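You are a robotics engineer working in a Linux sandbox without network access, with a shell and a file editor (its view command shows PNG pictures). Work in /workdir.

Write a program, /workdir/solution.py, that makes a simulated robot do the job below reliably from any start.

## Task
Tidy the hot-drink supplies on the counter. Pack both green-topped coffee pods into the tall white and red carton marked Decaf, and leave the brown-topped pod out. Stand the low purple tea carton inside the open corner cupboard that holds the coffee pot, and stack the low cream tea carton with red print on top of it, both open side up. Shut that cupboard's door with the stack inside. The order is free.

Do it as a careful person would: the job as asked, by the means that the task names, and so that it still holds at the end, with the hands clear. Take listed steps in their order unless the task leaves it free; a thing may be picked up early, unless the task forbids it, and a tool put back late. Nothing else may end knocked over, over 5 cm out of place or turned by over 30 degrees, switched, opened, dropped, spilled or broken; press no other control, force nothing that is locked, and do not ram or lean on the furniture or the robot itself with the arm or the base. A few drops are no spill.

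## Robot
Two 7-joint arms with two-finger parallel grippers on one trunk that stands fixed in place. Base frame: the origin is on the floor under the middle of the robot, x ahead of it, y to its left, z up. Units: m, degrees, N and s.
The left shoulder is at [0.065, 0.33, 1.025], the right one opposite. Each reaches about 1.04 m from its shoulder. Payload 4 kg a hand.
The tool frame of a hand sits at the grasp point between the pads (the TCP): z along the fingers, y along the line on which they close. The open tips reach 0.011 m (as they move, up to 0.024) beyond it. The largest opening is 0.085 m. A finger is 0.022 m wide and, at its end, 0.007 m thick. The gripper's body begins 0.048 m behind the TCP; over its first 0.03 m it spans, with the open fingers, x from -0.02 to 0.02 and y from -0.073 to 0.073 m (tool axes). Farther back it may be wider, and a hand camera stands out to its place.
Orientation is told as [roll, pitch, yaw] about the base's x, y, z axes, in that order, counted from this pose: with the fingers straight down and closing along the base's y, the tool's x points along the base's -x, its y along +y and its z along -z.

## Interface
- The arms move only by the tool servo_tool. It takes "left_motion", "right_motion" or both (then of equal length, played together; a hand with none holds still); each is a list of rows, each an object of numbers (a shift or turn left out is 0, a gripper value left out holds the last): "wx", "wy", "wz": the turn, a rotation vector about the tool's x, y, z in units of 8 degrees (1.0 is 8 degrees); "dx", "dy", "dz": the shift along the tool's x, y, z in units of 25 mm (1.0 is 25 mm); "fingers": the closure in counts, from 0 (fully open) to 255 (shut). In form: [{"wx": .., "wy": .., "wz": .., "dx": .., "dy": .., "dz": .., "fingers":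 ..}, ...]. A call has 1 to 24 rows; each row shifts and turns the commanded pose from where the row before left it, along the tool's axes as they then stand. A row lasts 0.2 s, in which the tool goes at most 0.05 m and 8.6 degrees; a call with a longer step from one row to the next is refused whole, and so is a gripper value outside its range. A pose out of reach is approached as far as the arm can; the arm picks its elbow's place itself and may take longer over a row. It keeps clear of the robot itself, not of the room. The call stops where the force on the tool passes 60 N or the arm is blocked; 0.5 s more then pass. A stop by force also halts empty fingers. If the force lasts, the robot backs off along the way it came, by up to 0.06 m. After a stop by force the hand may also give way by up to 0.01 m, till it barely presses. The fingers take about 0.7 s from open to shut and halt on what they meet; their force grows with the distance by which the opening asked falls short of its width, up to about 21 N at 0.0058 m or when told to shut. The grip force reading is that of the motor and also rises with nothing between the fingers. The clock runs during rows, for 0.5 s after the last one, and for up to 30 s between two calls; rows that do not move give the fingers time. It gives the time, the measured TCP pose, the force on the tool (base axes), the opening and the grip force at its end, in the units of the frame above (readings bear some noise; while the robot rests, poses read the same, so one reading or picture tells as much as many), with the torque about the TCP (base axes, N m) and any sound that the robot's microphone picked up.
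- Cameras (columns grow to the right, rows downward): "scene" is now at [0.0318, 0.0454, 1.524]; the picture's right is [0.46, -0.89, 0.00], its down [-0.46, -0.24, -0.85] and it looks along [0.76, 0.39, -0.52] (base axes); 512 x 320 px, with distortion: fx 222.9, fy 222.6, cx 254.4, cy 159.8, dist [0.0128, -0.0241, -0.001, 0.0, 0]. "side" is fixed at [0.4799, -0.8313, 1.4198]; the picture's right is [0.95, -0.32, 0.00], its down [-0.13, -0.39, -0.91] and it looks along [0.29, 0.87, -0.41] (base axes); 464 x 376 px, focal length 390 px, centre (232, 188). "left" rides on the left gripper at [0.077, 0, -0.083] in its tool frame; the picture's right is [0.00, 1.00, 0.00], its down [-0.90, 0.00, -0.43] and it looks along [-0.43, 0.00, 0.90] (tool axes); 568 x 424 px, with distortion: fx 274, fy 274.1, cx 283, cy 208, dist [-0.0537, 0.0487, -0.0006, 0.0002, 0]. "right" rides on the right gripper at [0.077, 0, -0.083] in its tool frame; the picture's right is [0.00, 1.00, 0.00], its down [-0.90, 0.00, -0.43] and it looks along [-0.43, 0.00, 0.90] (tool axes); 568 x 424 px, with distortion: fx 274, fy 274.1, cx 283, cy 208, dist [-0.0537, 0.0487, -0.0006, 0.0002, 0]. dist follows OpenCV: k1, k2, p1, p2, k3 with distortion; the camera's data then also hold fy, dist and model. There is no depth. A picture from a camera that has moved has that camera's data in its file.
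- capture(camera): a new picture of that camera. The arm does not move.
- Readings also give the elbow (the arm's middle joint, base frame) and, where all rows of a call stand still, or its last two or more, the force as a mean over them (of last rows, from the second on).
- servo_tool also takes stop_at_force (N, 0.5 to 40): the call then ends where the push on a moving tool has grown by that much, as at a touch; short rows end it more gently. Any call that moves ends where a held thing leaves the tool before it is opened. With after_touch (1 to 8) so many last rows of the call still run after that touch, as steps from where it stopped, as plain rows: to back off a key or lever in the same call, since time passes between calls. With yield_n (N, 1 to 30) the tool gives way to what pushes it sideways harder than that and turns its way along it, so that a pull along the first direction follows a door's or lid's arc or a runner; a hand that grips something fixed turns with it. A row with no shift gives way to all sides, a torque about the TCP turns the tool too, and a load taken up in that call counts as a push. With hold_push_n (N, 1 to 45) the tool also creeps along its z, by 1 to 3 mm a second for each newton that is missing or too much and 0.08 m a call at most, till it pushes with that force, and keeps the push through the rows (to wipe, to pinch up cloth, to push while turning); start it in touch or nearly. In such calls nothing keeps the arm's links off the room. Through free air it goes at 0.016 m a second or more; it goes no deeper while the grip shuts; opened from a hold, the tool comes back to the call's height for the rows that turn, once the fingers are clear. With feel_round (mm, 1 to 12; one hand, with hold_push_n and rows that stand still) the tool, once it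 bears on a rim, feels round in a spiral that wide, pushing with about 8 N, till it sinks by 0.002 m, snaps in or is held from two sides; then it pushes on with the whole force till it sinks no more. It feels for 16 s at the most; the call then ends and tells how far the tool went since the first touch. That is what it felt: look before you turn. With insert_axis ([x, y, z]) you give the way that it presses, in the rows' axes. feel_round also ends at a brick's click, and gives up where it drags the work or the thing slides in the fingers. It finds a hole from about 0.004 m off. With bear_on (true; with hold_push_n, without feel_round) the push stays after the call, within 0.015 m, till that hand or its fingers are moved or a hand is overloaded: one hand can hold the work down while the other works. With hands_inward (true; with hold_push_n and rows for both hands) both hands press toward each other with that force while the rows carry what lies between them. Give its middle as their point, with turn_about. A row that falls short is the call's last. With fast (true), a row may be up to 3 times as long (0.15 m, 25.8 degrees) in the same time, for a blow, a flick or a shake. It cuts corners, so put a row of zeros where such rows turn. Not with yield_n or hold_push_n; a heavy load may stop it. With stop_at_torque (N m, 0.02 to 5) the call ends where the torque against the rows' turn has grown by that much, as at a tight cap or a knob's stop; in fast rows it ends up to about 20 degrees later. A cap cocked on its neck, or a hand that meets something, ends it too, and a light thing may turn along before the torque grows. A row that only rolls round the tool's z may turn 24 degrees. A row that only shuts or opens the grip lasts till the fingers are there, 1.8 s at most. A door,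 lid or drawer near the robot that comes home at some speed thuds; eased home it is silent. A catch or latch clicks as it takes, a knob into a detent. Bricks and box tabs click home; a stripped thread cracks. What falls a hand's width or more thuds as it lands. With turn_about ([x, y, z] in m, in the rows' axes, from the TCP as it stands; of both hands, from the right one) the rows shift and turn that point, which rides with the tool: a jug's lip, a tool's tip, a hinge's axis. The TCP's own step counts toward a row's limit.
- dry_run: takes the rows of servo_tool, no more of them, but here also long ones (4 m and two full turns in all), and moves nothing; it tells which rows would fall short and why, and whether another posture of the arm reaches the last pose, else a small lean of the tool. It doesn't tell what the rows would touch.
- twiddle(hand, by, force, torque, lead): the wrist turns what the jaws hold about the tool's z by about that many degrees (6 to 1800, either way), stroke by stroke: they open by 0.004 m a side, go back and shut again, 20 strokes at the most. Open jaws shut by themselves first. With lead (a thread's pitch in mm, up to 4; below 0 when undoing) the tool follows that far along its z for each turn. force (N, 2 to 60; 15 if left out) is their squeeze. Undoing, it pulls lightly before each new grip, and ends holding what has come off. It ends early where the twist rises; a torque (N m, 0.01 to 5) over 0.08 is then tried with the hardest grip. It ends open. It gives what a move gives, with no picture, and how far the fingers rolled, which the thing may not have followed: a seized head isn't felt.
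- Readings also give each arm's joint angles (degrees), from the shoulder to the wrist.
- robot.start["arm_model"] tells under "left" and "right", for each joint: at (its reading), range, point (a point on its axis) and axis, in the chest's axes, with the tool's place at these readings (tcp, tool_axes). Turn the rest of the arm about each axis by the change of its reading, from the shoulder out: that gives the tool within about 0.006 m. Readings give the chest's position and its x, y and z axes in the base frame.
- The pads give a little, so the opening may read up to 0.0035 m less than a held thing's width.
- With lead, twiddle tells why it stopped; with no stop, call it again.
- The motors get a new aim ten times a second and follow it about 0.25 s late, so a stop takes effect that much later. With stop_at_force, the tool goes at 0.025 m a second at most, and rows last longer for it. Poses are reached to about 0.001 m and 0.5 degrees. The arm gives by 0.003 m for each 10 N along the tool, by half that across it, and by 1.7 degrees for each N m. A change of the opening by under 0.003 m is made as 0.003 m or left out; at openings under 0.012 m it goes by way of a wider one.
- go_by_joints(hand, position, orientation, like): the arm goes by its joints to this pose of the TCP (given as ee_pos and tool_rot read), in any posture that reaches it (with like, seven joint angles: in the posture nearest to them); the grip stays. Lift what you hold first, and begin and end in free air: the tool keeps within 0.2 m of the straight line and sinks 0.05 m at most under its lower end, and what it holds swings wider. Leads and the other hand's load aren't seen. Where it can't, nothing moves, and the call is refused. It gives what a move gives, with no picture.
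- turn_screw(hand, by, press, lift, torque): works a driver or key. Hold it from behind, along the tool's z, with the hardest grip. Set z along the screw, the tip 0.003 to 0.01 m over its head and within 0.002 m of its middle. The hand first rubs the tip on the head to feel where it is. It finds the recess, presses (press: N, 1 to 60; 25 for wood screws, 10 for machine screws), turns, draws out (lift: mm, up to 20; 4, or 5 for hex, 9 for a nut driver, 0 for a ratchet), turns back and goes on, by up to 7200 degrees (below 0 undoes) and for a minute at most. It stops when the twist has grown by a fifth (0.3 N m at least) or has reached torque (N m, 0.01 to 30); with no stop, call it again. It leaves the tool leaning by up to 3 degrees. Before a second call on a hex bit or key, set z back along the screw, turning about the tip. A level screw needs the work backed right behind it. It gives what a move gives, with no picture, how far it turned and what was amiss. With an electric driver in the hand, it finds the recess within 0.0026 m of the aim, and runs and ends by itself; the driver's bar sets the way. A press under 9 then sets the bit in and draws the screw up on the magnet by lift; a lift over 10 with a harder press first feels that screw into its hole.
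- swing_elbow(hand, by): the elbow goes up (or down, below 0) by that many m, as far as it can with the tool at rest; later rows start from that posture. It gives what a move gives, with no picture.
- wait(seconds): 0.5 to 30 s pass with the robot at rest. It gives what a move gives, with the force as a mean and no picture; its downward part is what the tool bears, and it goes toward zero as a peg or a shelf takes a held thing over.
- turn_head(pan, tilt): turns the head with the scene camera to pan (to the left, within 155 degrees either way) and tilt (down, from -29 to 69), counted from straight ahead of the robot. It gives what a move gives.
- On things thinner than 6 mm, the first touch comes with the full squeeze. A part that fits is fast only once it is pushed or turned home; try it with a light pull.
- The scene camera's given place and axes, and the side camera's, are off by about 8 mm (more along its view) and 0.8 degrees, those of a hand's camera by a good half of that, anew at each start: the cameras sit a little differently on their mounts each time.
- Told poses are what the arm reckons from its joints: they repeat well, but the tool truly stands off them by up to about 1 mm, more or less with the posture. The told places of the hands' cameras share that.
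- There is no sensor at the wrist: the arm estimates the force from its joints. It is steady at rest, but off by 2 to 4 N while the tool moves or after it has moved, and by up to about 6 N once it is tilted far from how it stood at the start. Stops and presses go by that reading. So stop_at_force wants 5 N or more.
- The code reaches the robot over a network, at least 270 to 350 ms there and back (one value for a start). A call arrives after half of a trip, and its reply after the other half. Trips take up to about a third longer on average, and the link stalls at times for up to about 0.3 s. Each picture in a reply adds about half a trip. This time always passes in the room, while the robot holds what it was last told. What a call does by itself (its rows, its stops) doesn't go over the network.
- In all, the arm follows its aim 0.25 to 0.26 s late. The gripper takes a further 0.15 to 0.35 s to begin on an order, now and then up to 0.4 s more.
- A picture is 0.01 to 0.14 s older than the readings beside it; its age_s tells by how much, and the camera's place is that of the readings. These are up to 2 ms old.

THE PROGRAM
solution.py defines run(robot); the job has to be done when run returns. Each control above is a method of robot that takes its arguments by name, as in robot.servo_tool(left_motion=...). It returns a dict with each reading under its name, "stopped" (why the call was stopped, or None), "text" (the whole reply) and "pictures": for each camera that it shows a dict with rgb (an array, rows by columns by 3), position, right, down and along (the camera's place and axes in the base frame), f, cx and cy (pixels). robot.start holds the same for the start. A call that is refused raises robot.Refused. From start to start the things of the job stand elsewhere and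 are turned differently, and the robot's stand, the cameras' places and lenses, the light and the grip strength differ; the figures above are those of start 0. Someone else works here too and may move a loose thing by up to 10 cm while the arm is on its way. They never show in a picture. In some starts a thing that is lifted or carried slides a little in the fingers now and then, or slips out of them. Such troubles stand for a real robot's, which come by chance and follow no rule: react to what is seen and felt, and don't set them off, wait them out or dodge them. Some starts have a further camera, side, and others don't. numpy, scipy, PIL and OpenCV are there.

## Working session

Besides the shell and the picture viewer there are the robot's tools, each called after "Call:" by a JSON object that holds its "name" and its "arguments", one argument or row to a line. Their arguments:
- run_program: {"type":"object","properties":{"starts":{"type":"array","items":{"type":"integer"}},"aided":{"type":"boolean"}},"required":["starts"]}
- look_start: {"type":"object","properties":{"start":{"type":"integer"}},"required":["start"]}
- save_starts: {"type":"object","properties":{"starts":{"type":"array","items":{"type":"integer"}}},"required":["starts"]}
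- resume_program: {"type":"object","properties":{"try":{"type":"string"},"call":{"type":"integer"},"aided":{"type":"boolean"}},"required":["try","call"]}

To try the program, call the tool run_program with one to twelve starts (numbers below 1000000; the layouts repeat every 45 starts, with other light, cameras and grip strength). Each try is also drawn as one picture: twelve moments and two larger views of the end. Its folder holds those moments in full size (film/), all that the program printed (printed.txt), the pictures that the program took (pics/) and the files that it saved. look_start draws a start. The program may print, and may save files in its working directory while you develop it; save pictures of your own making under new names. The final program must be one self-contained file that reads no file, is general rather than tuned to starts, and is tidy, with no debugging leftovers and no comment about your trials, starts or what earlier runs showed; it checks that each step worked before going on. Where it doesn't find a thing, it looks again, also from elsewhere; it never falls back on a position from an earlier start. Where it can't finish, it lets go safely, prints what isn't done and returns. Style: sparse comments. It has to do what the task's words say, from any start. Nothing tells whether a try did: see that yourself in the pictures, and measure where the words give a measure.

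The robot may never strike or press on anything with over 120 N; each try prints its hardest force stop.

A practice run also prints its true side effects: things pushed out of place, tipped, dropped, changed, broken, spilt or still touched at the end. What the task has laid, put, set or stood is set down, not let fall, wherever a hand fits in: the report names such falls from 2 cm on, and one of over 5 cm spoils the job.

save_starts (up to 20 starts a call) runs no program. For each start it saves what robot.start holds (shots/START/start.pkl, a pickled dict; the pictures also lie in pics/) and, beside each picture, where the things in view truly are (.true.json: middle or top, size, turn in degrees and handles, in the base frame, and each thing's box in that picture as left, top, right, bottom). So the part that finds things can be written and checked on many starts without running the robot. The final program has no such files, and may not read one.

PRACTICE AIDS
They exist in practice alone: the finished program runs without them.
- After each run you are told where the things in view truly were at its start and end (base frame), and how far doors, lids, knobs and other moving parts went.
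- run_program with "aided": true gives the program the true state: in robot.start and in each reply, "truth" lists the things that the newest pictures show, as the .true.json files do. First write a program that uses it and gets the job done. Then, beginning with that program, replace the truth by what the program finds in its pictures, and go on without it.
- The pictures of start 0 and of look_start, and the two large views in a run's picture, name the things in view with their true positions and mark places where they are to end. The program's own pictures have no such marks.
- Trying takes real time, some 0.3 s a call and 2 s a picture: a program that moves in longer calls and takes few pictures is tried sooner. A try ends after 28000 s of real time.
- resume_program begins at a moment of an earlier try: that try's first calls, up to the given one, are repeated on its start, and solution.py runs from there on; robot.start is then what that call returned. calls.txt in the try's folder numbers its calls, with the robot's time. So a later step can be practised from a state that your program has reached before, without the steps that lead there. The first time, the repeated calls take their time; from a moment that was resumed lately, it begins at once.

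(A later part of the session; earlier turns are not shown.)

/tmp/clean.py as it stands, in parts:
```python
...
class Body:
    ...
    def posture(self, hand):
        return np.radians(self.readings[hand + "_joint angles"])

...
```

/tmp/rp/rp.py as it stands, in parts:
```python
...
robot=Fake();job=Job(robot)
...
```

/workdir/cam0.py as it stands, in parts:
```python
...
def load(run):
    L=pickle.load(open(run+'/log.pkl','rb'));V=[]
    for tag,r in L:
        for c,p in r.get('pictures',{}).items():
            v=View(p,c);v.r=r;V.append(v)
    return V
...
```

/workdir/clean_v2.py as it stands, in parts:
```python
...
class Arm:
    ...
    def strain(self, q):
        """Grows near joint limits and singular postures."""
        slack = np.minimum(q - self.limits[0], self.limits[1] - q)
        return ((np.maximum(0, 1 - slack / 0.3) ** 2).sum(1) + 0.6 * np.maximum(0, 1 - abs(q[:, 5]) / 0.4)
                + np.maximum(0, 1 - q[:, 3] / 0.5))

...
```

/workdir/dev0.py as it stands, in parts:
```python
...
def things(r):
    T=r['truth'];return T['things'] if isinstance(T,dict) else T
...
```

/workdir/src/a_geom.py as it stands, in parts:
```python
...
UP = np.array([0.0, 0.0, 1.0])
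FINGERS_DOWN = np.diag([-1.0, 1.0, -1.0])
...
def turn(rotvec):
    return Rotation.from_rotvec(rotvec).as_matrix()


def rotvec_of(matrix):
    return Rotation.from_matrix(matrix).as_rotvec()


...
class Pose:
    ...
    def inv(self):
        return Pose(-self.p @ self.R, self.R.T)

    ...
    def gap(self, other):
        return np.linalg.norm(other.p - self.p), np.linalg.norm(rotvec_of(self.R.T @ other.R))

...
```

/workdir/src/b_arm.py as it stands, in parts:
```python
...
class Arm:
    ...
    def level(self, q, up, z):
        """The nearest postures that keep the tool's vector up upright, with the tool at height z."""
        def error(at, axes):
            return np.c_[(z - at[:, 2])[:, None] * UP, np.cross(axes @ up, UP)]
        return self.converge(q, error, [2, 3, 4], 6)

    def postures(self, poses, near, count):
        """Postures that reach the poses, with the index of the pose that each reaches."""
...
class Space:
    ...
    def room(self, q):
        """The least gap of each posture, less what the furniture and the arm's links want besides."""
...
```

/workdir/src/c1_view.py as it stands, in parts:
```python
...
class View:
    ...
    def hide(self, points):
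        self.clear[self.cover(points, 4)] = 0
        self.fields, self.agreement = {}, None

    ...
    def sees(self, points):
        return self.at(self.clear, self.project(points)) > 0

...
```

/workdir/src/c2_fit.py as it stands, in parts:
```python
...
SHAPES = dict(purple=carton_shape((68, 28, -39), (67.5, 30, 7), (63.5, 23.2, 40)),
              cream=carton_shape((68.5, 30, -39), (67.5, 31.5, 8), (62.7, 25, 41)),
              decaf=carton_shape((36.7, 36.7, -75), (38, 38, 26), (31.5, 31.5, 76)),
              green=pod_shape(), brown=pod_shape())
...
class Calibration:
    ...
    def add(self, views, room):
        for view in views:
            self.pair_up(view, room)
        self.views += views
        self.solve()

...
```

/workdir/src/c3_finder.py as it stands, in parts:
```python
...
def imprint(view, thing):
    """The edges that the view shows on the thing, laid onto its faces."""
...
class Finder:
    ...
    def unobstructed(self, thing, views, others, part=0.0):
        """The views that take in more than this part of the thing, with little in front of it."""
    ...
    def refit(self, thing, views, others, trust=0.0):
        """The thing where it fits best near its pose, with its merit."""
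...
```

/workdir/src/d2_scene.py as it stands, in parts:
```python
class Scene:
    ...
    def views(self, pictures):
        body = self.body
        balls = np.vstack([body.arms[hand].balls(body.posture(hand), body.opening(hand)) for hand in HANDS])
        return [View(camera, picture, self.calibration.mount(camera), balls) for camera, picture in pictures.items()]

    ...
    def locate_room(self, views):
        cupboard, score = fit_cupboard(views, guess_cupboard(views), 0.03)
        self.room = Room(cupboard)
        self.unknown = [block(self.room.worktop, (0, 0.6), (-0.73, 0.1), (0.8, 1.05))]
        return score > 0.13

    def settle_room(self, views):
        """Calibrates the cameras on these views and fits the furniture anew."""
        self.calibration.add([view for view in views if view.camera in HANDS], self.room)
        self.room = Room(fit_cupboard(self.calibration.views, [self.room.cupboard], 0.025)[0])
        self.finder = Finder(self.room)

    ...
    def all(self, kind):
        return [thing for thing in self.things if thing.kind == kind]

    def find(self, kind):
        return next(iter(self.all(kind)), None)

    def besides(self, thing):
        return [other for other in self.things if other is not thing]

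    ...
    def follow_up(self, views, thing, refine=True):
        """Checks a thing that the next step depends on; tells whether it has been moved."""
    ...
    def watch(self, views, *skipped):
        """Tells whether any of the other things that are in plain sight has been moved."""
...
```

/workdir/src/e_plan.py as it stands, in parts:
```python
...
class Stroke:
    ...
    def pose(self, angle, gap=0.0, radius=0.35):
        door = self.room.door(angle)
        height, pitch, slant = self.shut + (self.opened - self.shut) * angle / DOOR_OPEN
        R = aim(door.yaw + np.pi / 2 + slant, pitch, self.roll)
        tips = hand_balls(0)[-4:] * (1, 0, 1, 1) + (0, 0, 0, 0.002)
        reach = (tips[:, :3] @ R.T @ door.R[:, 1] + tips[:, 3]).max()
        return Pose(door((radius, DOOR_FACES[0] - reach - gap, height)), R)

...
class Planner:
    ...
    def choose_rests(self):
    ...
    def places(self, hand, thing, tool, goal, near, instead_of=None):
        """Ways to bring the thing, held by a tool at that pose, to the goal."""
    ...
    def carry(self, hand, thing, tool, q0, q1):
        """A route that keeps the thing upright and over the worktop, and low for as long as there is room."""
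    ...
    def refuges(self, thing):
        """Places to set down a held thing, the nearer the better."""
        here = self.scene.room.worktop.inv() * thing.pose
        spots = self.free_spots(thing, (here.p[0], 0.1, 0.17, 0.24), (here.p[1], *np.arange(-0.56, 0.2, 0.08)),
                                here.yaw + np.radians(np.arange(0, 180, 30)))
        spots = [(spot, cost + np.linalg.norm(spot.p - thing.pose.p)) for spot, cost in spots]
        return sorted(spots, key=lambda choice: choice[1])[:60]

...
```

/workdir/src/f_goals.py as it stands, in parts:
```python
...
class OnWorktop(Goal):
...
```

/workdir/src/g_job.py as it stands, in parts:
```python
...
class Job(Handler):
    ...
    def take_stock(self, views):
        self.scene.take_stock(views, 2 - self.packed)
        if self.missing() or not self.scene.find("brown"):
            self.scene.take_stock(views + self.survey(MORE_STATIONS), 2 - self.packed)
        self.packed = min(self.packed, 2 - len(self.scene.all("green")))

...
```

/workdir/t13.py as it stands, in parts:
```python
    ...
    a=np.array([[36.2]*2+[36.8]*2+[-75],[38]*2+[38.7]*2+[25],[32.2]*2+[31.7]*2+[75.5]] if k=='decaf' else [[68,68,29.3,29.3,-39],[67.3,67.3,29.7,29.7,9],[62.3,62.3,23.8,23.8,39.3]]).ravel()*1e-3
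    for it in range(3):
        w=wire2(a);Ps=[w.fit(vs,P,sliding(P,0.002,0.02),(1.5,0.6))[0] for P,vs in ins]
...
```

View /workdir/v/s185.png

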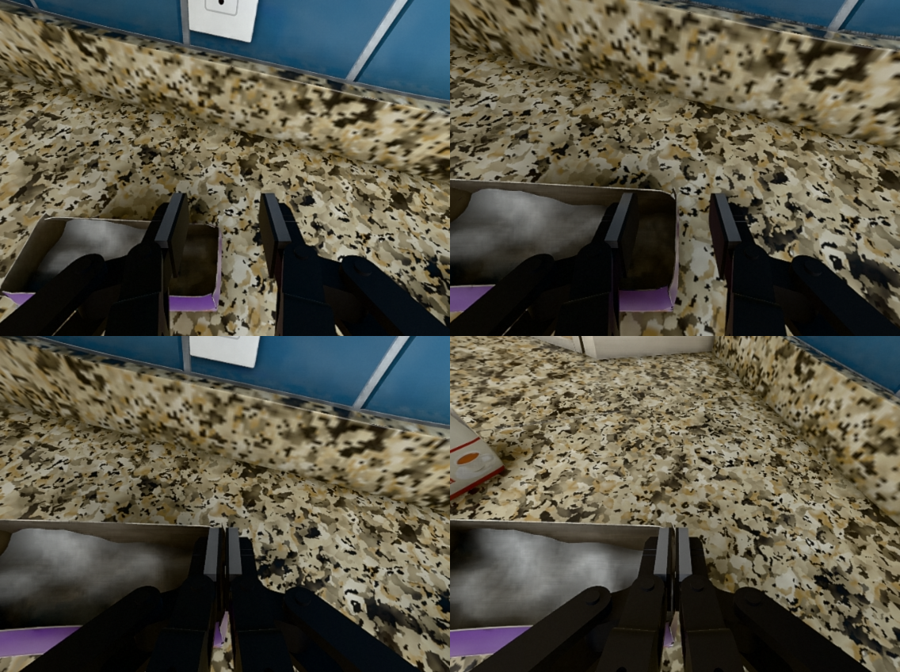

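```bash
cd /workdir; sed -n 1,150p src/c1_view.py | grep -n "class View" -A32; cat runs/032_start185/pics/102_right.json; echo; grep -n "def imprint" -A50 src/c2_fit.py src/c3_finder.py | cut -d- -f3- | head -70; cat src/d1_body.py
```

```text
26:class View:
27-    """One picture with its camera; mount is the camera's estimated shift and turn on its bracket."""
28-
29-    def __init__(self, camera, picture, mount, balls):
30-        self.camera, self.mount = camera, mount
31-        self.pixels = np.array(picture["rgb"], np.uint8)
32-        axes = np.column_stack([picture["right"], picture["down"], picture["along"]])
33-        self.told = Pose(picture["position"], Rotation.from_matrix(axes).as_matrix())
34-        self.focal = np.array([picture["f"], picture.get("fy", picture["f"])])
35-        self.centre = np.array([picture["cx"], picture["cy"]])
36-        self.dist = np.array(picture.get("dist", np.zeros(5)), float)
37-        self.clear = self.unhidden(balls)
38-        self.fields, self.agreement = {}, None
39-
40-    @property
41-    def rgb(self):
42-        return np.float32(self.pixels)
43-
44-    @property
45-    def pose(self):
46-        return self.told * Pose(self.mount[:3], turn(self.mount[3:]))
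47-
48-    def project(self, points):
49-        local = self.pose.inv()(points)
50-        depth = np.maximum(local[..., 2], 1e-3)
51-        x, y = local[..., 0] / depth, local[..., 1] / depth
52-        r = np.minimum(x * x + y * y, 2.2)
53-        k1, k2, p1, p2, k3 = self.dist
54-        gain = 1 + r * (k1 + r * (k2 + r * k3))
55-        bent = np.stack([x * gain + p2 * (r + 2 * x * x) + 2 * p1 * x * y,
56-                         y * gain + p1 * (r + 2 * y * y) + 2 * p2 * x * y], -1)
57-        return np.where(local[..., 2:] > 1e-3, np.clip(bent * self.focal + self.centre, -1e4, 1e4), -1e4)
58-
{"position": [0.7756, -0.0687, 1.1174], "right": [0.9218, -0.3753, 0.0962], "down": [-0.2578, -0.7794, -0.571], "along": [0.2893, 0.5016, -0.8153], "f": 274.0, "cx": 283.0, "cy": 208.0, "fy": 274.1, "dist": [-0.0537, 0.0487, -0.0006, 0.0002, 0], "model": "radial", "age_s": 0.045}
src/c3_finder.py:13:def imprint(view, thing):
    """The edges that the view shows on the thing, laid onto its faces."""
    field, inside = EDGE_UNIT * view.edges(1.5), view.cover(thing.outline, 2)
    strength = np.hypot(field[..., 0], field[..., 1]) * inside * cv2.erode(view.clear, np.ones((5, 5)))
    crests = np.where(field[..., 0] > 0.1, cv2.dilate(strength, np.ones((1, 9))), cv2.dilate(strength, np.ones((9, 1))))
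    rows, columns = np.nonzero((strength == crests) & (strength > 0.15))
    if len(rows) < 40:
        raise Failed(f"the {thing.name} cannot be made out between the fingers")
    strongest = np.argsort(-strength[rows, columns])[:1200:4]
    rows, columns = rows[strongest], columns[strongest]
    across = np.arctan2(field[rows, columns, 1], field[rows, columns, 0]) / 2
    pixels, along = np.c_[columns, rows], 2 * np.c_[-np.sin(across), np.cos(across)]
    camera, half = thing.pose.inv() * view.pose, thing.size / 2 * (0.96, 0.9, 1)
    rays = view.sights(pixels) @ camera.R.T
    crossings = np.sort([(side * half - camera.p) / rays for side in (-1, 1)], 0)
    near, far = crossings[0].max(1), crossings[1].min(1)
    hollow = (abs(camera.p + near[:, None] * rays)[:, :2] < half[:2] - 0.009).all(1) & (not thing.is_pod)
    depth = np.where(hollow, far, near)[:, None]
    return Wire(zip(*(camera(view.sights(pixels + side * along) * depth) for side in (-1, 1))), 1)


def track(marks, view, tool, seat):
    """Where an imprinted thing, which can slide and pivot, now sits between the fingers; and how well that fits."""
    fits = []
    for pivot in (0, 0.15, -0.15, 0.3, -0.3, 0.45, -0.45):
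        pivoted = Pose((0, 0, 0), turn((0, pivot, 0))) * seat
        local = pivoted.inv()
        shifts, turns = (local.R * (0.004, 0.0015, 0.004)).T, (local.R * (0.015, 0.06, 0.015)).T
        freedom = np.block([[shifts, np.zeros((3, 3))], [np.cross(local.p, turns), turns]])
        pose, score = marks.fit([view], tool * pivoted, freedom, count=200, trust=0.2)
        fits.append((tool.inv() * pose, score - (0.05 if pivot else 0)))
    return max(fits, key=lambda fit: fit[1])


class Finder:
    """Lays the things' shapes over pictures and judges how well they fit."""

    def __init__(self, room):
        self.room, self.granite = room, Granite(room)

    def unobstructed(self, thing, views, others, part=0.0):
        """The views that take in more than this part of the thing, with little in front of it."""
        blocks = self.room.blocks() + self.room.door_blocks() + [other.block() for other in others]
        points, share = thing.pose(SHAPES[thing.kind].walls[::5, :3]), np.linspace(0.1, 1, 50)[:, None]

        def takes_in(view):
            eye, shown = view.pose.p, points[view.sees(points)]
            if len(shown) <= part * len(points):
                return False
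            return (clearance(blocks, eye + share * (shown[:, None] - eye), 0) > -0.008).mean() > 0.4 + part / 2
        return list(filter(takes_in, views))


class Body:
    """The robot's controls, with the latest readings."""

    def __init__(self, robot):
        self.robot = robot
        self.readings = dict(robot.start)
        self.arms = {hand: Arm(robot.start, hand) for hand in HANDS}
        self.asked = dict.fromkeys(HANDS, FULL_OPENING)
        self.sounds = ""

    def call(self, control, **arguments):
        try:
            reply = getattr(self.robot, control)(**arguments)
        except self.robot.Refused as refusal:
            raise Failed(f"{refusal}; nothing moved") from None
        self.readings.update(reply)
        self.sounds += str(reply.get("heard") or "")
        return reply

    def pose(self, hand):
        turned = Rotation.from_euler("xyz", self.readings[hand + "_tool_rot"], degrees=True)
        return Pose(self.readings[hand + "_ee_pos"], turned.as_matrix() @ FINGERS_DOWN)

    def posture(self, hand):
        return np.radians(self.readings[hand + "_joint angles"])

    def opening(self, hand):
        return self.readings[hand + "_opening"]

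    def grip_force(self, hand):
        return self.readings[hand + "_finger_force"]

    def follow(self, hand, poses, **options):
        """One row to each pose; tells why the arm was stopped, if it was."""
        rows, last = [], self.pose(hand)
        for pose in poses:
            step = last.inv() * pose
            values = np.r_[step.p / 0.025, np.degrees(rotvec_of(step.R)) / 8]
            rows.append(dict(zip(("dx", "dy", "dz", "wx", "wy", "wz"), map(float, values))))
            last = pose
        for first in range(0, len(rows), 24):
            stopped = self.call("servo_tool", **{hand + "_motion": rows[first:first + 24]}, **options)["stopped"]
            if stopped:
                return stopped
        return None

    def glide(self, hand, goal, step=0.015, **options):
        return self.follow(hand, self.pose(hand).steps_to(goal, step, 0.08), **options)

    def swing(self, hand, q, splits=3):
        """Goes straight in joint space, in halves where the whole way is refused."""
        pose = self.arms[hand].pose(q)
        angles = Rotation.from_matrix(pose.R @ FINGERS_DOWN).as_euler("xyz", degrees=True)
        try:
            stopped = self.call("go_by_joints", hand=hand, position=pose.p.tolist(), orientation=angles.tolist(),
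                                like=np.degrees(q).tolist())["stopped"]
        except Failed as refusal:
            stopped = str(refusal)
        if stopped and "nothing moved" in stopped and splits:
            return self.swing(hand, (self.posture(hand) + q) / 2, splits - 1) or self.swing(hand, q, splits - 1)
        return stopped

    def set_jaws(self, hand, opening):
        if opening != self.asked[hand]:
            counts = np.interp(opening, (0, FULL_OPENING), (255, 0))
            self.call("servo_tool", **{hand + "_motion": [{"fingers": int(round(counts))}]})
            self.asked[hand] = opening
```

```bash
cd /workdir; cat > /tmp/chk185.py <<'EOF'
import json
from PIL import Image
print=_print
def pic(n):
    j=json.load(open(f'runs/032_start185/pics/{n}.json'));j['rgb']=np.array(Image.open(f'runs/032_start185/pics/{n}.png').convert('RGB'));return j
sc,body,pl=job.scene,job.body,job.planner;arm=body.arms['right']
print([(t.kind,t.pose.p) for t in sc.things])
# tool from camera: use last right capture to get the fixed offset
k=max(i for i in range(robot.i) if robot.L[i][0]=='capture' and 'right' in robot.L[i][1]['pictures'])
r=robot.L[k][1];P=r['pictures']['right']
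def campose(P): return Pose(P['position'],Rotation.from_matrix(np.column_stack([P['right'],P['down'],P['along']])).as_matrix())
tool0=Pose(r['right_ee_pos'],Rotation.from_euler('xyz',r['right_tool_rot'],degrees=True).as_matrix()@FINGERS_DOWN)
off=campose(P).inv()*tool0
def setto(n,opening):
    P=pic(n);tool=campose(P)*off
    q,idx=arm.postures([tool],body.posture('right'),12);q=q[np.argmin(abs(q-body.posture('right')).sum(1))]
    body.readings['right_ee_pos']=tool.p;body.readings['right_tool_rot']=Rotation.from_matrix(tool.R@FINGERS_DOWN).as_euler('xyz',degrees=True)
    body.readings['right_joint angles']=np.degrees(q);body.readings['right_opening']=opening
    return sc.views({'right':P})[0],tool
th=sc.find('purple')
v,tool=setto('096_right',0.04);print('moved',sc.follow_up([v],th,False))
marks,seat=imprint(v,th),tool.inv()*th.pose
seen=seat
for n in('099_right','102_right'):
    v,tool=setto(n,0.003);th.pose=tool*seat
    s2,score=_track(marks,v,tool,seen);print(n,score,seat.gap(s2),(s2.p-seat.p).round(4),np.degrees(rotvec_of(seat.R.T@s2.R)).round(1))
    if score>0.13:
        seen=s2;pose=tool*seen;level=turn(np.cross(pose.R[:,2],th.pose.R[:,2]));th.pose=Pose(tool.p+level@(pose.p-tool.p),level@pose.R);seat2=tool.inv()*th.pose
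        print(' seat gap',seat.gap(seat2));seat=seat2
    v.hide((tool*seen)(SHAPES['purple'].points))
    print(' watch',sc.watch([v],th),[(t.kind,t.pose.p.round(3),round(t.pose.yaw,2)) for t in sc.things])
    print(' local',sc.room.worktop.inv()(th.pose.p),'tilt',np.degrees(np.arccos(th.pose.R[2,2])))
goal=OnWorktop(sc,pl.refuges(th));t=time.time();ways=pl.places('right',th,tool,goal,body.posture('right'));print(len(ways),time.time()-t)
for w in ways[:3]:
    t=time.time();sp,path=pl.carry('right',th,tool,body.posture('right'),w.first);print(path is not None,time.time()-t,sp.room(body.posture('right')[None]),abs(w.first-body.posture('right')).max())
EOF
python rp.py runs/033_start185 70 /tmp/chk185.py 2>&1 | tail -20
```

```text
[('decaf', array([ 0.871, -0.326,  0.965])), ('purple', array([0.904, 0.028, 0.929])), ('cream', array([0.593, 0.174, 0.929])), ('brown', array([ 0.759, -0.368,  0.91 ]))]
Traceback (most recent call last):
  File "/workdir/rp.py", line 27, in <module>
    if len(sys.argv)>3: exec(open(sys.argv[3]).read())
                        ~~~~^^^^^^^^^^^^^^^^^^^^^^^^^^
  File "<string>", line 12, in <module>
KeyError: 'right_ee_pos'
```

```bash
cd /workdir; sed -i "s/^r=robot.L\[k\]\[1\];P=/r=robot.start;P=/" /tmp/chk185.py; python rp.py runs/033_start185 70 /tmp/chk185.py 2>&1 | tail -20
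```

```text
[('decaf', array([ 0.871, -0.326,  0.965])), ('purple', array([0.904, 0.028, 0.929])), ('cream', array([0.593, 0.174, 0.929])), ('brown', array([ 0.759, -0.368,  0.91 ]))]
moved False
099_right 0.26958908284232447 (np.float64(0.002579951033113455), np.float64(0.007576362739092343)) [-0.    -0.    -0.003] [ 0.1 -0.1  0.4]
 seat gap (np.float64(0.002504979415209136), np.float64(0.007407876812494524))
 watch False [('decaf', array([ 0.871, -0.326,  0.965]), np.float64(1.02)), ('purple', array([0.902, 0.029, 0.975]), np.float64(1.84)), ('cream', array([0.593, 0.174, 0.929]), np.float64(0.61)), ('brown', array([ 0.759, -0.368,  0.91 ]), np.float64(0.0))]
 local [ 0.396 -0.251  0.975] tilt 0.289816079564317
102_right 0.2798698228211639 (np.float64(0.00023894744716147258), np.float64(0.0014363379023167172)) [-0.  0.  0.] [-0.  -0.   0.1]
 seat gap (np.float64(0.0002867075852000856), np.float64(0.0010798114384549997))
 watch False [('decaf', array([ 0.871, -0.326,  0.965]), np.float64(1.02)), ('purple', array([ 0.739, -0.014,  0.968]), np.float64(2.77)), ('cream', array([0.593, 0.174, 0.929]), np.float64(0.61)), ('brown', array([ 0.759, -0.368,  0.91 ]), np.float64(0.0))]
 local [ 0.235 -0.297  0.968] tilt 0.5797954714018143
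224 0.13424110412597656
True 0.014857053756713867 [0.104] 0.029914512680625505
True 0.01480555534362793 [0.104] 0.03285738881637745
True 0.014575004577636719 [0.104] 0.06231603273229491
```

```bash
cd /workdir; cat > /tmp/chk185b.py <<'EOF'
src=open('/tmp/chk185.py').read()
head,tail=src.split("th=sc.find('purple')")
robot.i=0;job=Job(robot)
exec(head.replace("k=max(","k=0 and max("))
def setto(n,opening):
    hand=n.split('_')[1];arm=body.arms[hand]
    P=pic(n);tool=campose(P)*off
    q,idx=arm.postures([tool],body.posture(hand),12);q=q[np.argmin(abs(q-body.posture(hand)).sum(1))]
    body.readings[hand+'_ee_pos']=tool.p;body.readings[hand+'_tool_rot']=Rotation.from_matrix(tool.R@FINGERS_DOWN).as_euler('xyz',degrees=True)
    body.readings[hand+'_joint angles']=np.degrees(q);body.readings[hand+'_opening']=opening
    v=sc.views({hand:P})[0]
    if sc.finder and sum(o.camera==hand for o in sc.calibration.views)<4: sc.calibration.add([v],sc.room)
    return v,tool
views=sc.views({c:pic('000_'+c) for c in('scene','left','right')});sc.locate_room(views);pl.choose_rests()
around=[setto(n,0.085)[0] for n in '006_left 009_left 015_right 017_right 020_right 022_right 027_left'.split()]
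sc.settle_room(views+around)
inside=[setto(n,0.085)[0] for n in('030_left','032_left')];sc.settle_room(inside)
sc.take_stock(around+inside,2)
print([(t.kind,t.pose.p.round(3),round(np.degrees(t.pose.yaw))) for t in sc.things])
sc.things=[t for t in sc.things if t.kind!='green']
th=sc.find('purple')
for n in('092_right','094_right'):
    v,_=setto(n,0.04);print(n,sc.follow_up([v],th,n<'093'),sc.watch([v],th),th.pose.p)
exec(tail)
EOF
python rp.py runs/033_start185 0 /tmp/chk185b.py 2>&1 | tail -20 | cut -c1-420
```

```text
[]
[('decaf', array([ 0.874, -0.326,  0.965]), 59), ('purple', array([0.904, 0.028, 0.929]), 105), ('cream', array([0.593, 0.174, 0.929]), 35), ('brown', array([ 0.759, -0.368,  0.91 ]), 0), ('green', array([0.703, 0.018, 0.91 ]), 0), ('green', array([ 0.57 , -0.125,  0.91 ]), 0)]
092_right False False [0.903 0.029 0.929]
094_right False False [0.903 0.029 0.929]
moved False
099_right 0.3027870256364692 (np.float64(0.0036619707301371327), np.float64(0.017205085092153596)) [ 0.001 -0.001 -0.004] [ 0.4 -0.4  0.8]
 seat gap (np.float64(0.0031189174558277247), np.float64(0.01419404369922809))
 watch False [('decaf', array([ 0.874, -0.326,  0.965]), np.float64(1.03)), ('purple', array([0.9  , 0.03 , 0.976]), np.float64(1.84)), ('cream', array([0.593, 0.174, 0.929]), np.float64(0.61)), ('brown', array([ 0.759, -0.368,  0.91 ]), np.float64(0.0))]
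 local [ 0.395 -0.25   0.976] tilt 0.28982481973797075
102_right 0.24570238648393417 (np.float64(0.0002112231785505235), np.float64(0.008234186818524331)) [-0. -0. -0.] [ 0.3 -0.3  0. ]
 seat gap (np.float64(0.0005672216688652804), np.float64(0.0003003474846705819))
 watch False [('decaf', array([ 0.874, -0.326,  0.965]), np.float64(1.03)), ('purple', array([ 0.738, -0.015,  0.968]), np.float64(2.77)), ('cream', array([0.593, 0.174, 0.929]), np.float64(0.61)), ('brown', array([ 0.759, -0.368,  0.91 ]), np.float64(0.0))]
 local [ 0.234 -0.297  0.968] tilt 0.5797814422123527
237 0.15328621864318848
True 0.016284704208374023 [0.104] 0.032288100930418784
True 0.015934228897094727 [0.104] 0.03603645310832897
True 0.01591324806213379 [0.104] 0.06597202162419545
```

```bash
cd /workdir; cat > solution.py <<'EOF'
import pickle
def run(robot):
    s={k:v for k,v in robot.start.items() if k!='pictures'}
    pickle.dump(s,open('state.pkl','wb'))
    print(s.get('text','')[:900])
EOF
```

```text
(no output)
```

Call:
{"name": "resume_program", "arguments": {
  "try": "032_start185",
  "call": 81,
  "aided": true
}}

```text
start 185: the program ran to its end; ended at 232 s after 0 calls; force stops 0; side effects: tea box is still touched; picture: runs/034_start185/film.png
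truly, at the start (base frame, m): decaf coffee pod middle [0.702, 0.016, 0.91], turned 72.0 degrees; coffee pod box middle [0.873, -0.327, 0.965], turned -31.0 degrees; decaf coffee pod middle [0.57, -0.126, 0.91], turned 54.0 degrees; tea box middle [0.903, 0.026, 0.929], turned -76.0 degrees; appliance garage top [0.807, 0.775, 0.91], turned -45.0 degrees; tea box middle [0.592, 0.173, 0.929], turned -145.0 degrees; appliance garage door middle [0.388, 0.635, 1.098], turned to 95.0 degrees (shut 0.0, open 95.0); microwave stop button middle [0.331, 0.597, 1.385], slid to -0.0 (shut 0.0, open 0.002); microwave start button middle [0.375, 0.597, 1.385], slid to -0.0 (shut 0.0, open 0.002); gas range front left knob middle [0.505, -0.533, 0.803], turned to 0.0 degrees (shut 0.0, open 160.0)
truly, at the end (base frame, m): decaf coffee pod middle [0.859, -0.329, 0.913], turned 2.0 degrees; coffee pod box middle [0.873, -0.327, 0.965], turned -31.0 degrees; decaf coffee pod middle [0.866, -0.33, 0.953], turned -46.0 degrees; tea box middle [0.739, -0.017, 0.969], turned -21.0 degrees; appliance garage top [0.807, 0.775, 0.91], turned -45.0 degrees; tea box middle [0.592, 0.173, 0.929], turned -145.0 degrees; appliance garage door middle [0.388, 0.635, 1.098], turned to 95.0 degrees (shut 0.0, open 95.0); utensil cabinet top drawer middle [0.714, -0.088, 0.763], slid to 0.0 (shut 0.0, open 0.39); microwave stop button middle [0.331, 0.597, 1.385], slid to -0.0 (shut 0.0, open 0.002); dark roast coffee pod middle [0.758, -0.369, 0.91], turned -90.0 degrees; microwave door middle [0.074, 0.613, 1.5], turned to 0.0 degrees (shut 0.0, open 100.0)
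truly, parts that move: appliance garage door turns from 0 (shut) to 95 (open) degrees: 95 at the start, 95 to 95 on the way, 95 at the end; microwave stop button slides from 0 (shut) to 2 (open) mm: -0 at the start, -0 to -0 on the way, -0 at the end; microwave start button slides from 0 (shut) to 2 (open) mm: -0 at the start, -0 to -0 on the way, -0 at the end; gas range front left knob turns from 0 (shut) to 160 (open) degrees: 0 at the start, 0 to 0 on the way, 0 at the end; utensil cabinet top drawer slides from 0 (shut) to 390 (open) mm: 0 at the start, 0 to 0 on the way, 0 at the end; microwave door turns from 0 (shut) to 100 (open) degrees: 0 at the start, 0 to 0 on the way, 0 at the end; corner cabinet drawer slides from 0 (shut) to 380 (open) mm: 0 at the start, 0 to 0 on the way, 0 at the end; utensil cabinet middle drawer slides from 0 (shut) to 390 (open) mm: 0 at the start, 0 to 0 on the way, 0 at the end
t: 231.4
left_ee_pos: [0.3103, 0.3303, 1.3001]
left_tool_rot: [0.1, 24.8, -179.8]
left_force: [-0.5, -2.7, -1.4]
left_moment: [0.43, -0.42, 0.23]
left_opening: 0.0852
left_finger_force: 0.1
left_joint angles: [30.9, -22.2, 11.8, 79.9, 12.4, 97.9, -14.8]
left_elbow: [-0.0721, 0.4161, 1.415]
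right_ee_pos: [0.7979, -0.0413, 1.0106]
right_tool_rot: [11.1, 60.0, -102.5]
right_force: [0.2, 1.8, -0.3]
right_moment: [0.01, -0.03, -0.06]
right_opening: 0.0024
right_finger_force: 22.2
right_joint angles: [-6.2, 55.0, -24.5, 59.1, -47.0, 44.9, 96.1]
right_elbow: [0.4, -0.3728, 1.2681]
right joints allow a turn about the tool's z of: [280.0, -130.0]
chest position: [0.0, -0.0001, 1.0248]
chest axes: [[1.0, -0.0001, 0.0], [0.0001, 1.0, 0.0], [0.0, 0.0, 1.0]]
head pan, tilt: [26.5, 33.9]
```

```bash
cd /workdir; cp clean_v2.py solution.py; cat > /tmp/chk185c.py <<'EOF'
exec(open('/tmp/chk185b.py').read().replace('exec(tail)','exec(tail.split("goal=OnWorktop")[0])'))
st=pickle.load(open('runs/034_start185/state.pkl','rb'))
body.readings.update({k:v for k,v in st.items() if k.startswith(('left_','right_'))})
tool=body.pose('right');q=body.posture('right');th.pose=tool*seat
print('FK gap',arm.pose(q).gap(tool),np.degrees(arm.limits).round(),arm.strain(q[None]))
goal=OnWorktop(sc,pl.refuges(th));t=time.time();ways=pl.places('right',th,tool,goal,q);print(len(ways),time.time()-t)
for w in ways[:3]:
    t=time.time();sp,path=pl.carry('right',th,tool,q,w.first);print(path is not None,time.time()-t,sp.room(q[None]),abs(w.first-q).max())
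EOF
python rp.py runs/033_start185 0 /tmp/chk185c.py 2>&1 | tail -7 | cut -c1-320
```

```text
 local [ 0.234 -0.297  0.968] tilt 0.5797814422123527
FK gap (np.float64(0.00020259445801772906), np.float64(0.0017330778311152118)) [[-175. -126. -175.    2. -175. -117. -175.]
 [ 175.  126.  175.  145.  175.  117.  175.]] [0.]
237 0.1255176067352295
True 0.013668537139892578 [0.105] 0.02837590223764397
True 0.01347661018371582 [0.105] 0.036784546003283625
True 0.013490676879882812 [0.105] 0.06414566553184031
```

```bash
cd /workdir; cat > /tmp/chk185d.py <<'EOF'
s=open('/tmp/chk185b.py').read().split("sc.things=[t for t in sc.things if t.kind!='green']")[0]
exec(s)
def show(): return [(t.kind,t.pose.p.round(3).tolist(),round(np.degrees(t.pose.yaw))) for t in sc.things]
greens=sc.all('green')
for g,names in zip(greens,(['039','041','044','048','052','054','058','062'],['066','068','071','075','078','080','083','088'])):
    for i,n in enumerate(names):
        v,tool=setto(n+'_right',0.078 if i<3 else 0.048)
        if i==3: sc.things.remove(g)
        m=[(t.kind,round(sc.finder.refit(t,[v],sc.besides(t),0.35)[1],1)) for t in sc.things if sc.finder.unobstructed(t,[v],sc.besides(t),0.5)]
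        print(n,tool.p.round(2),m)
for n in('092','094','096','099','102'):
    v,tool=setto(n+'_right',0.04)
    print(n,[(t.kind,round(sc.finder.refit(t,[v],sc.besides(t),0.35)[1],1)) for t in sc.things if sc.finder.unobstructed(t,[v],sc.besides(t),0.3)])
c=sc.find('cream');pts=c.pose(SHAPES['cream'].walls[::5,:3]);print(v.sees(pts).mean())
EOF
python rp.py runs/033_start185 0 /tmp/chk185d.py 2>&1 | tail -22 | cut -c1-220; grep -n "def sees" -A8 src/c1_view.py;  grep -n "def hide" -A8 src/c1_view.py
```

```text
039 [ 0.67 -0.01  1.01] [('purple', np.float64(7.2)), ('cream', np.float64(3.3)), ('green', np.float64(4.8))]
041 [0.7  0.02 0.99] [('purple', np.float64(6.8)), ('green', np.float64(4.7))]
044 [0.7  0.01 0.93] [('green', np.float64(2.8))]
048 [0.7  0.02 0.98] [('purple', np.float64(6.4))]
052 [ 0.78 -0.38  1.13] [('decaf', np.float64(2.0)), ('purple', np.float64(6.9)), ('brown', np.float64(-3.1))]
054 [ 0.87 -0.33  1.11] [('purple', np.float64(6.4)), ('brown', np.float64(2.3))]
058 [ 0.87 -0.33  1.06] []
062 [ 0.77 -0.38  1.12] [('decaf', np.float64(2.8)), ('purple', np.float64(7.1)), ('brown', np.float64(5.3))]
066 [ 0.56 -0.17  1.01] [('green', np.float64(5.7))]
068 [ 0.57 -0.13  0.99] [('green', np.float64(4.8))]
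071 [ 0.57 -0.13  0.93] [('green', np.float64(3.3))]
075 [ 0.57 -0.13  0.98] []
078 [ 0.77 -0.37  1.12] [('decaf', np.float64(2.2)), ('purple', np.float64(6.5)), ('brown', np.float64(-3.0))]
080 [ 0.87 -0.33  1.11] [('purple', np.float64(5.7)), ('brown', np.float64(1.5))]
083 [ 0.87 -0.33  1.06] []
088 [ 0.77 -0.37  1.12] [('decaf', np.float64(3.0)), ('purple', np.float64(6.6)), ('brown', np.float64(5.4))]
092 [('purple', np.float64(4.9))]
094 [('purple', np.float64(2.0))]
096 [('purple', np.float64(2.5))]
099 [('purple', np.float64(1.6))]
102 [('purple', np.float64(-5.4))]
0.20689655172413793
105:    def sees(self, points):
106-        return self.at(self.clear, self.project(points)) > 0
107-
108-    def plan(self, grid, z):
109-        """The picture as it would lie on the level z, and where it shows that level."""
110-        pixels = self.project(grid.points(z))
111-        return self.at(self.rgb, pixels), self.at(np.float32(self.clear), pixels) > 0.9
112-
113-    @cached_property
94:    def hide(self, points):
95-        self.clear[self.cover(points, 4)] = 0
96-        self.fields, self.agreement = {}, None
97-
98-    @staticmethod
99-    def at(image, pixels):
100-        flat = np.float32(pixels).reshape(-1, 2)
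101-        rows = np.resize(flat, (len(flat) // 1000 + 1, 1000, 2))
102-        values = cv2.remap(image, rows, None, cv2.INTER_LINEAR).reshape(-1, *image.shape[2:])
```

```bash
cd /workdir; cat > /tmp/chk185e.py <<'EOF'
exec(open('/tmp/chk185b.py').read().replace('exec(tail)',''))
rng=np.random.default_rng(0);p0=th.pose
for k in range(24):
    th.pose=Pose(p0.p+rng.normal(0,0.0015,3)*(1,1,0),turn(UP*rng.normal(0,0.01))@p0.R)
    v,tool=setto('096_right',0.04);marks,seat=imprint(v,th),tool.inv()*th.pose;seen=taken=seat;out=[]
    for n in('099_right','102_right'):
        v,tool=setto(n,0.003);th.pose=tool*seat
        s2,score=_track(marks,v,tool,seen)
        if score>0.13:
            seen=s2;pose=tool*seen;level=turn(np.cross(pose.R[:,2],th.pose.R[:,2]));th.pose=Pose(tool.p+level@(pose.p-tool.p),level@pose.R);s3=tool.inv()*th.pose
            out+=[round(score,2),np.round(seat.inv().gap(s3.inv()),3).tolist(),np.round(taken.gap(seen),3).tolist()];seat=s3
    print(out)
EOF
python rp.py runs/033_start185 0 /tmp/chk185e.py 2>&1 | tail -24 | sed 's/np.float64//g' | cut -c1-220; grep -n "def inset" -A12 src/*.py | cut -d- -f3-
```

```text
[(0.31), [0.002, 0.012], [0.003, 0.014], (0.27), [0.001, 0.0], [0.003, 0.013]]
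[(0.31), [0.003, 0.014], [0.004, 0.017], (0.28), [0.0, 0.001], [0.004, 0.017]]
[(0.32), [0.003, 0.014], [0.004, 0.017], (0.27), [0.028, 0.019], [0.034, 0.254]]
[(0.33), [0.002, 0.019], [0.003, 0.021], (0.26), [0.0, 0.0], [0.003, 0.021]]
[(0.32), [0.002, 0.018], [0.004, 0.021], (0.26), [0.0, 0.0], [0.003, 0.021]]
[(0.3), [0.003, 0.014], [0.004, 0.017], (0.25), [0.001, 0.001], [0.003, 0.016]]
[(0.31), [0.002, 0.025], [0.003, 0.027], (0.24), [0.001, 0.0], [0.003, 0.026]]
[(0.3), [0.003, 0.01], [0.004, 0.016], (0.26), [0.0, 0.001], [0.003, 0.013]]
[(0.3), [0.003, 0.01], [0.004, 0.014], (0.27), [0.001, 0.0], [0.003, 0.014]]
[(0.31), [0.002, 0.014], [0.003, 0.016], (0.27), [0.001, 0.001], [0.003, 0.016]]
[(0.3), [0.002, 0.016], [0.004, 0.02], (0.25), [0.0, 0.001], [0.003, 0.02]]
[(0.3), [0.003, 0.013], [0.004, 0.015], (0.28), [0.001, 0.0], [0.003, 0.014]]
[(0.3), [0.002, 0.017], [0.004, 0.02], (0.26), [0.0, 0.0], [0.003, 0.019]]
[(0.31), [0.002, 0.021], [0.003, 0.023], (0.26), [0.0, 0.0], [0.003, 0.023]]
[(0.29), [0.002, 0.015], [0.004, 0.018], (0.25), [0.0, 0.001], [0.003, 0.018]]
[(0.32), [0.002, 0.011], [0.003, 0.014], (0.27), [0.0, 0.0], [0.003, 0.013]]
[(0.3), [0.002, 0.013], [0.004, 0.016], (0.27), [0.001, 0.0], [0.003, 0.015]]
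[(0.3), [0.003, 0.012], [0.004, 0.014], (0.26), [0.001, 0.0], [0.003, 0.013]]
[(0.29), [0.002, 0.009], [0.003, 0.01], (0.27), [0.0, 0.001], [0.003, 0.01]]
[(0.29), [0.002, 0.015], [0.003, 0.017], (0.26), [0.0, 0.0], [0.003, 0.016]]
[(0.31), [0.003, 0.014], [0.004, 0.017], (0.27), [0.001, 0.0], [0.003, 0.015]]
[(0.31), [0.003, 0.013], [0.004, 0.02], (0.26), [0.0, 0.001], [0.004, 0.016]]
[(0.28), [0.003, 0.012], [0.004, 0.013], (0.23), [0.0, 0.001], [0.004, 0.014]]
[(0.32), [0.002, 0.016], [0.003, 0.018], (0.28), [0.0, 0.001], [0.003, 0.018]]
src/a_geom.py:177:    def inset(self, points):
        """How far each point lies within the worktop's outline."""
        outline = np.float32(WORKTOP_OUTLINE)
        local = self.worktop.inv()(points).reshape(-1, 3)
        return np.array([cv2.pointPolygonTest(outline, (float(x), float(y)), True) for x, y, _ in local])


class Thing:
    """A loose thing; its pose lies at its middle, with z toward its lid or open side."""

    def __init__(self, kind, pose):
        self.kind, self.pose = kind, pose
        self.is_pod = kind in ("green", "brown")
```

```bash
cd /workdir; cat > /tmp/chk185f.py <<'EOF'
exec(open('/tmp/chk185e.py').read().replace('range(24)','range(3)'))
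st=pickle.load(open('runs/034_start185/state.pkl','rb'))
body.readings.update({k:v for k,v in st.items() if k.startswith(('left_','right_'))})
tool=body.pose('right');q=body.posture('right');th.pose=tool*seat
print(th.pose.p,np.degrees(np.arccos(th.pose.R[2,2])),(seen.p-taken.p),np.degrees(rotvec_of(seen.R@taken.R.T)))
goal=OnWorktop(sc,pl.refuges(th));t=time.time();ways=pl.places('right',th,tool,goal,q);print(len(ways),time.time()-t)
for w in ways[:3]:
    t=time.time();sp,path=pl.carry('right',th,tool,q,w.first);print(path is not None,time.time()-t,sp.room(q[None]),abs(w.first-q).max())
EOF
python rp.py runs/033_start185 0 /tmp/chk185f.py 2>&1 | tail -6 | sed 's/np.float64//g' | cut -c1-220; grep -n "def fit" -A32 src/c2_fit.py | head -60
```

```text
[(0.32), [0.003, 0.014], [0.004, 0.017], (0.27), [0.028, 0.019], [0.034, 0.254]]
[ 0.728 -0.027  0.994] 0.6074914455509711 [ 0.021 -0.005 -0.026] [ 3.319 13.434  4.422]
239 0.135267972946167
True 0.014774084091186523 [0.105] 0.04637027627764101
True 0.014564037322998047 [0.105] 0.04528088876105363
True 0.014955520629882812 [0.105] 0.07026685247989173
46:    def fit(self, views, pose, freedom, sigmas=(3, 1.5, 0.6), count=120, trust=0.0):
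47-        """Searches round the pose along the rows of freedom (shift and turn, its own axes); trust favours staying."""
48-        random, freedom = np.random.default_rng(0), np.array(freedom, float)
49-        spread, gone = np.eye(len(freedom)), 0
50-        for sigma in np.repeat(sigmas, 3):
51-            tries = random.normal(size=(count, len(freedom))) @ spread.T
52-            tries[0] = 0
53-            moves = tries @ freedom
54-            scores = self.scores(views, pose(moves[:, :3]), pose.R @ turn(moves[:, 3:]), sigma)
55-            scores *= 1 - trust + trust / (1 + 2 * ((gone + tries) ** 2).sum(1))
56-            best = tries[np.argsort(-scores)[:max(6, count // 12)]]
57-            centre = np.average(best, 0, 0.7 ** np.arange(len(best)))
58-            spread = np.linalg.cholesky((best - centre).T @ (best - centre) / len(best) + 0.2 * spread @ spread.T)
59-            move, gone = centre @ freedom, gone + centre
60-            pose = pose * Pose(move[:3], turn(move[3:]))
61-        return pose, self.score(views, pose)
62-
63-
64-def sliding(pose, shift, angle):
65-    """The freedom of a thing that stays on its support."""
66-    rows = np.diag([shift, shift, 0, 0, 0, angle])[[0, 1, 5]]
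67-    return np.c_[rows[:, :3] @ pose.R, rows[:, 3:] @ pose.R]
68-
69-
70-class Shape(Wire):
71-    """A body lofted through rings of corners, from its base to its top, with sample points on its walls and top."""
72-
73-    def __init__(self, rings, angular):
74-        normals = [np.cross(np.roll(low, -1, 0) - low, high - low) for low, high in zip(rings, rings[1:])]
75-        normals = [np.tile(-UP, (len(rings[0]), 1)), *normals, np.tile(UP, (len(rings[0]), 1))]
76-        edges, walls = [], []
77-        for i, k in itertools.product(range(len(rings)), range(len(rings[0]))):
78-            is_rim = i in (0, len(rings) - 1)
--
159:def fit_cupboard(views, guesses, reach):
160-    wire = room_wire()
161-    fits = [wire.fit(views, guess, sliding(guess, reach * part, 2 * reach * part), sigmas, 300) for guess in guesses
162-            for part, sigmas in ((1, (6, 3, 1.5, 0.6)), (1, (3, 1.5, 0.6)), (0.4, (1.5, 0.6)))]
163-    return max(fits, key=lambda fit: fit[1])
164-
165-
166-class Calibration:
167-    """Finds how the cameras sit on their mounts, from granite specks that several pictures share."""
168-
169-    def __init__(self):
170-        self.mounts, self.views, self.specks, self.pairs = {}, [], [], []
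171-
172-    def mount(self, camera):
173-        return self.mounts.setdefault(camera, np.zeros(6))
174-
175-    def add(self, views, room):
176-        for view in views:
177-            self.pair_up(view, room)
178-        self.views += views
179-        self.solve()
180-
181-    def pair_up(self, view, room):
182-        grid = Grid(room.worktop, (-0.3, 0.6), (-0.73, 0.5), 0.0018)
183-        image, shown = view.plan(grid, COUNTER_Z)
184-        shown &= grid.fill(room.worktop(np.c_[WORKTOP_OUTLINE, np.zeros(len(WORKTOP_OUTLINE))]))
```

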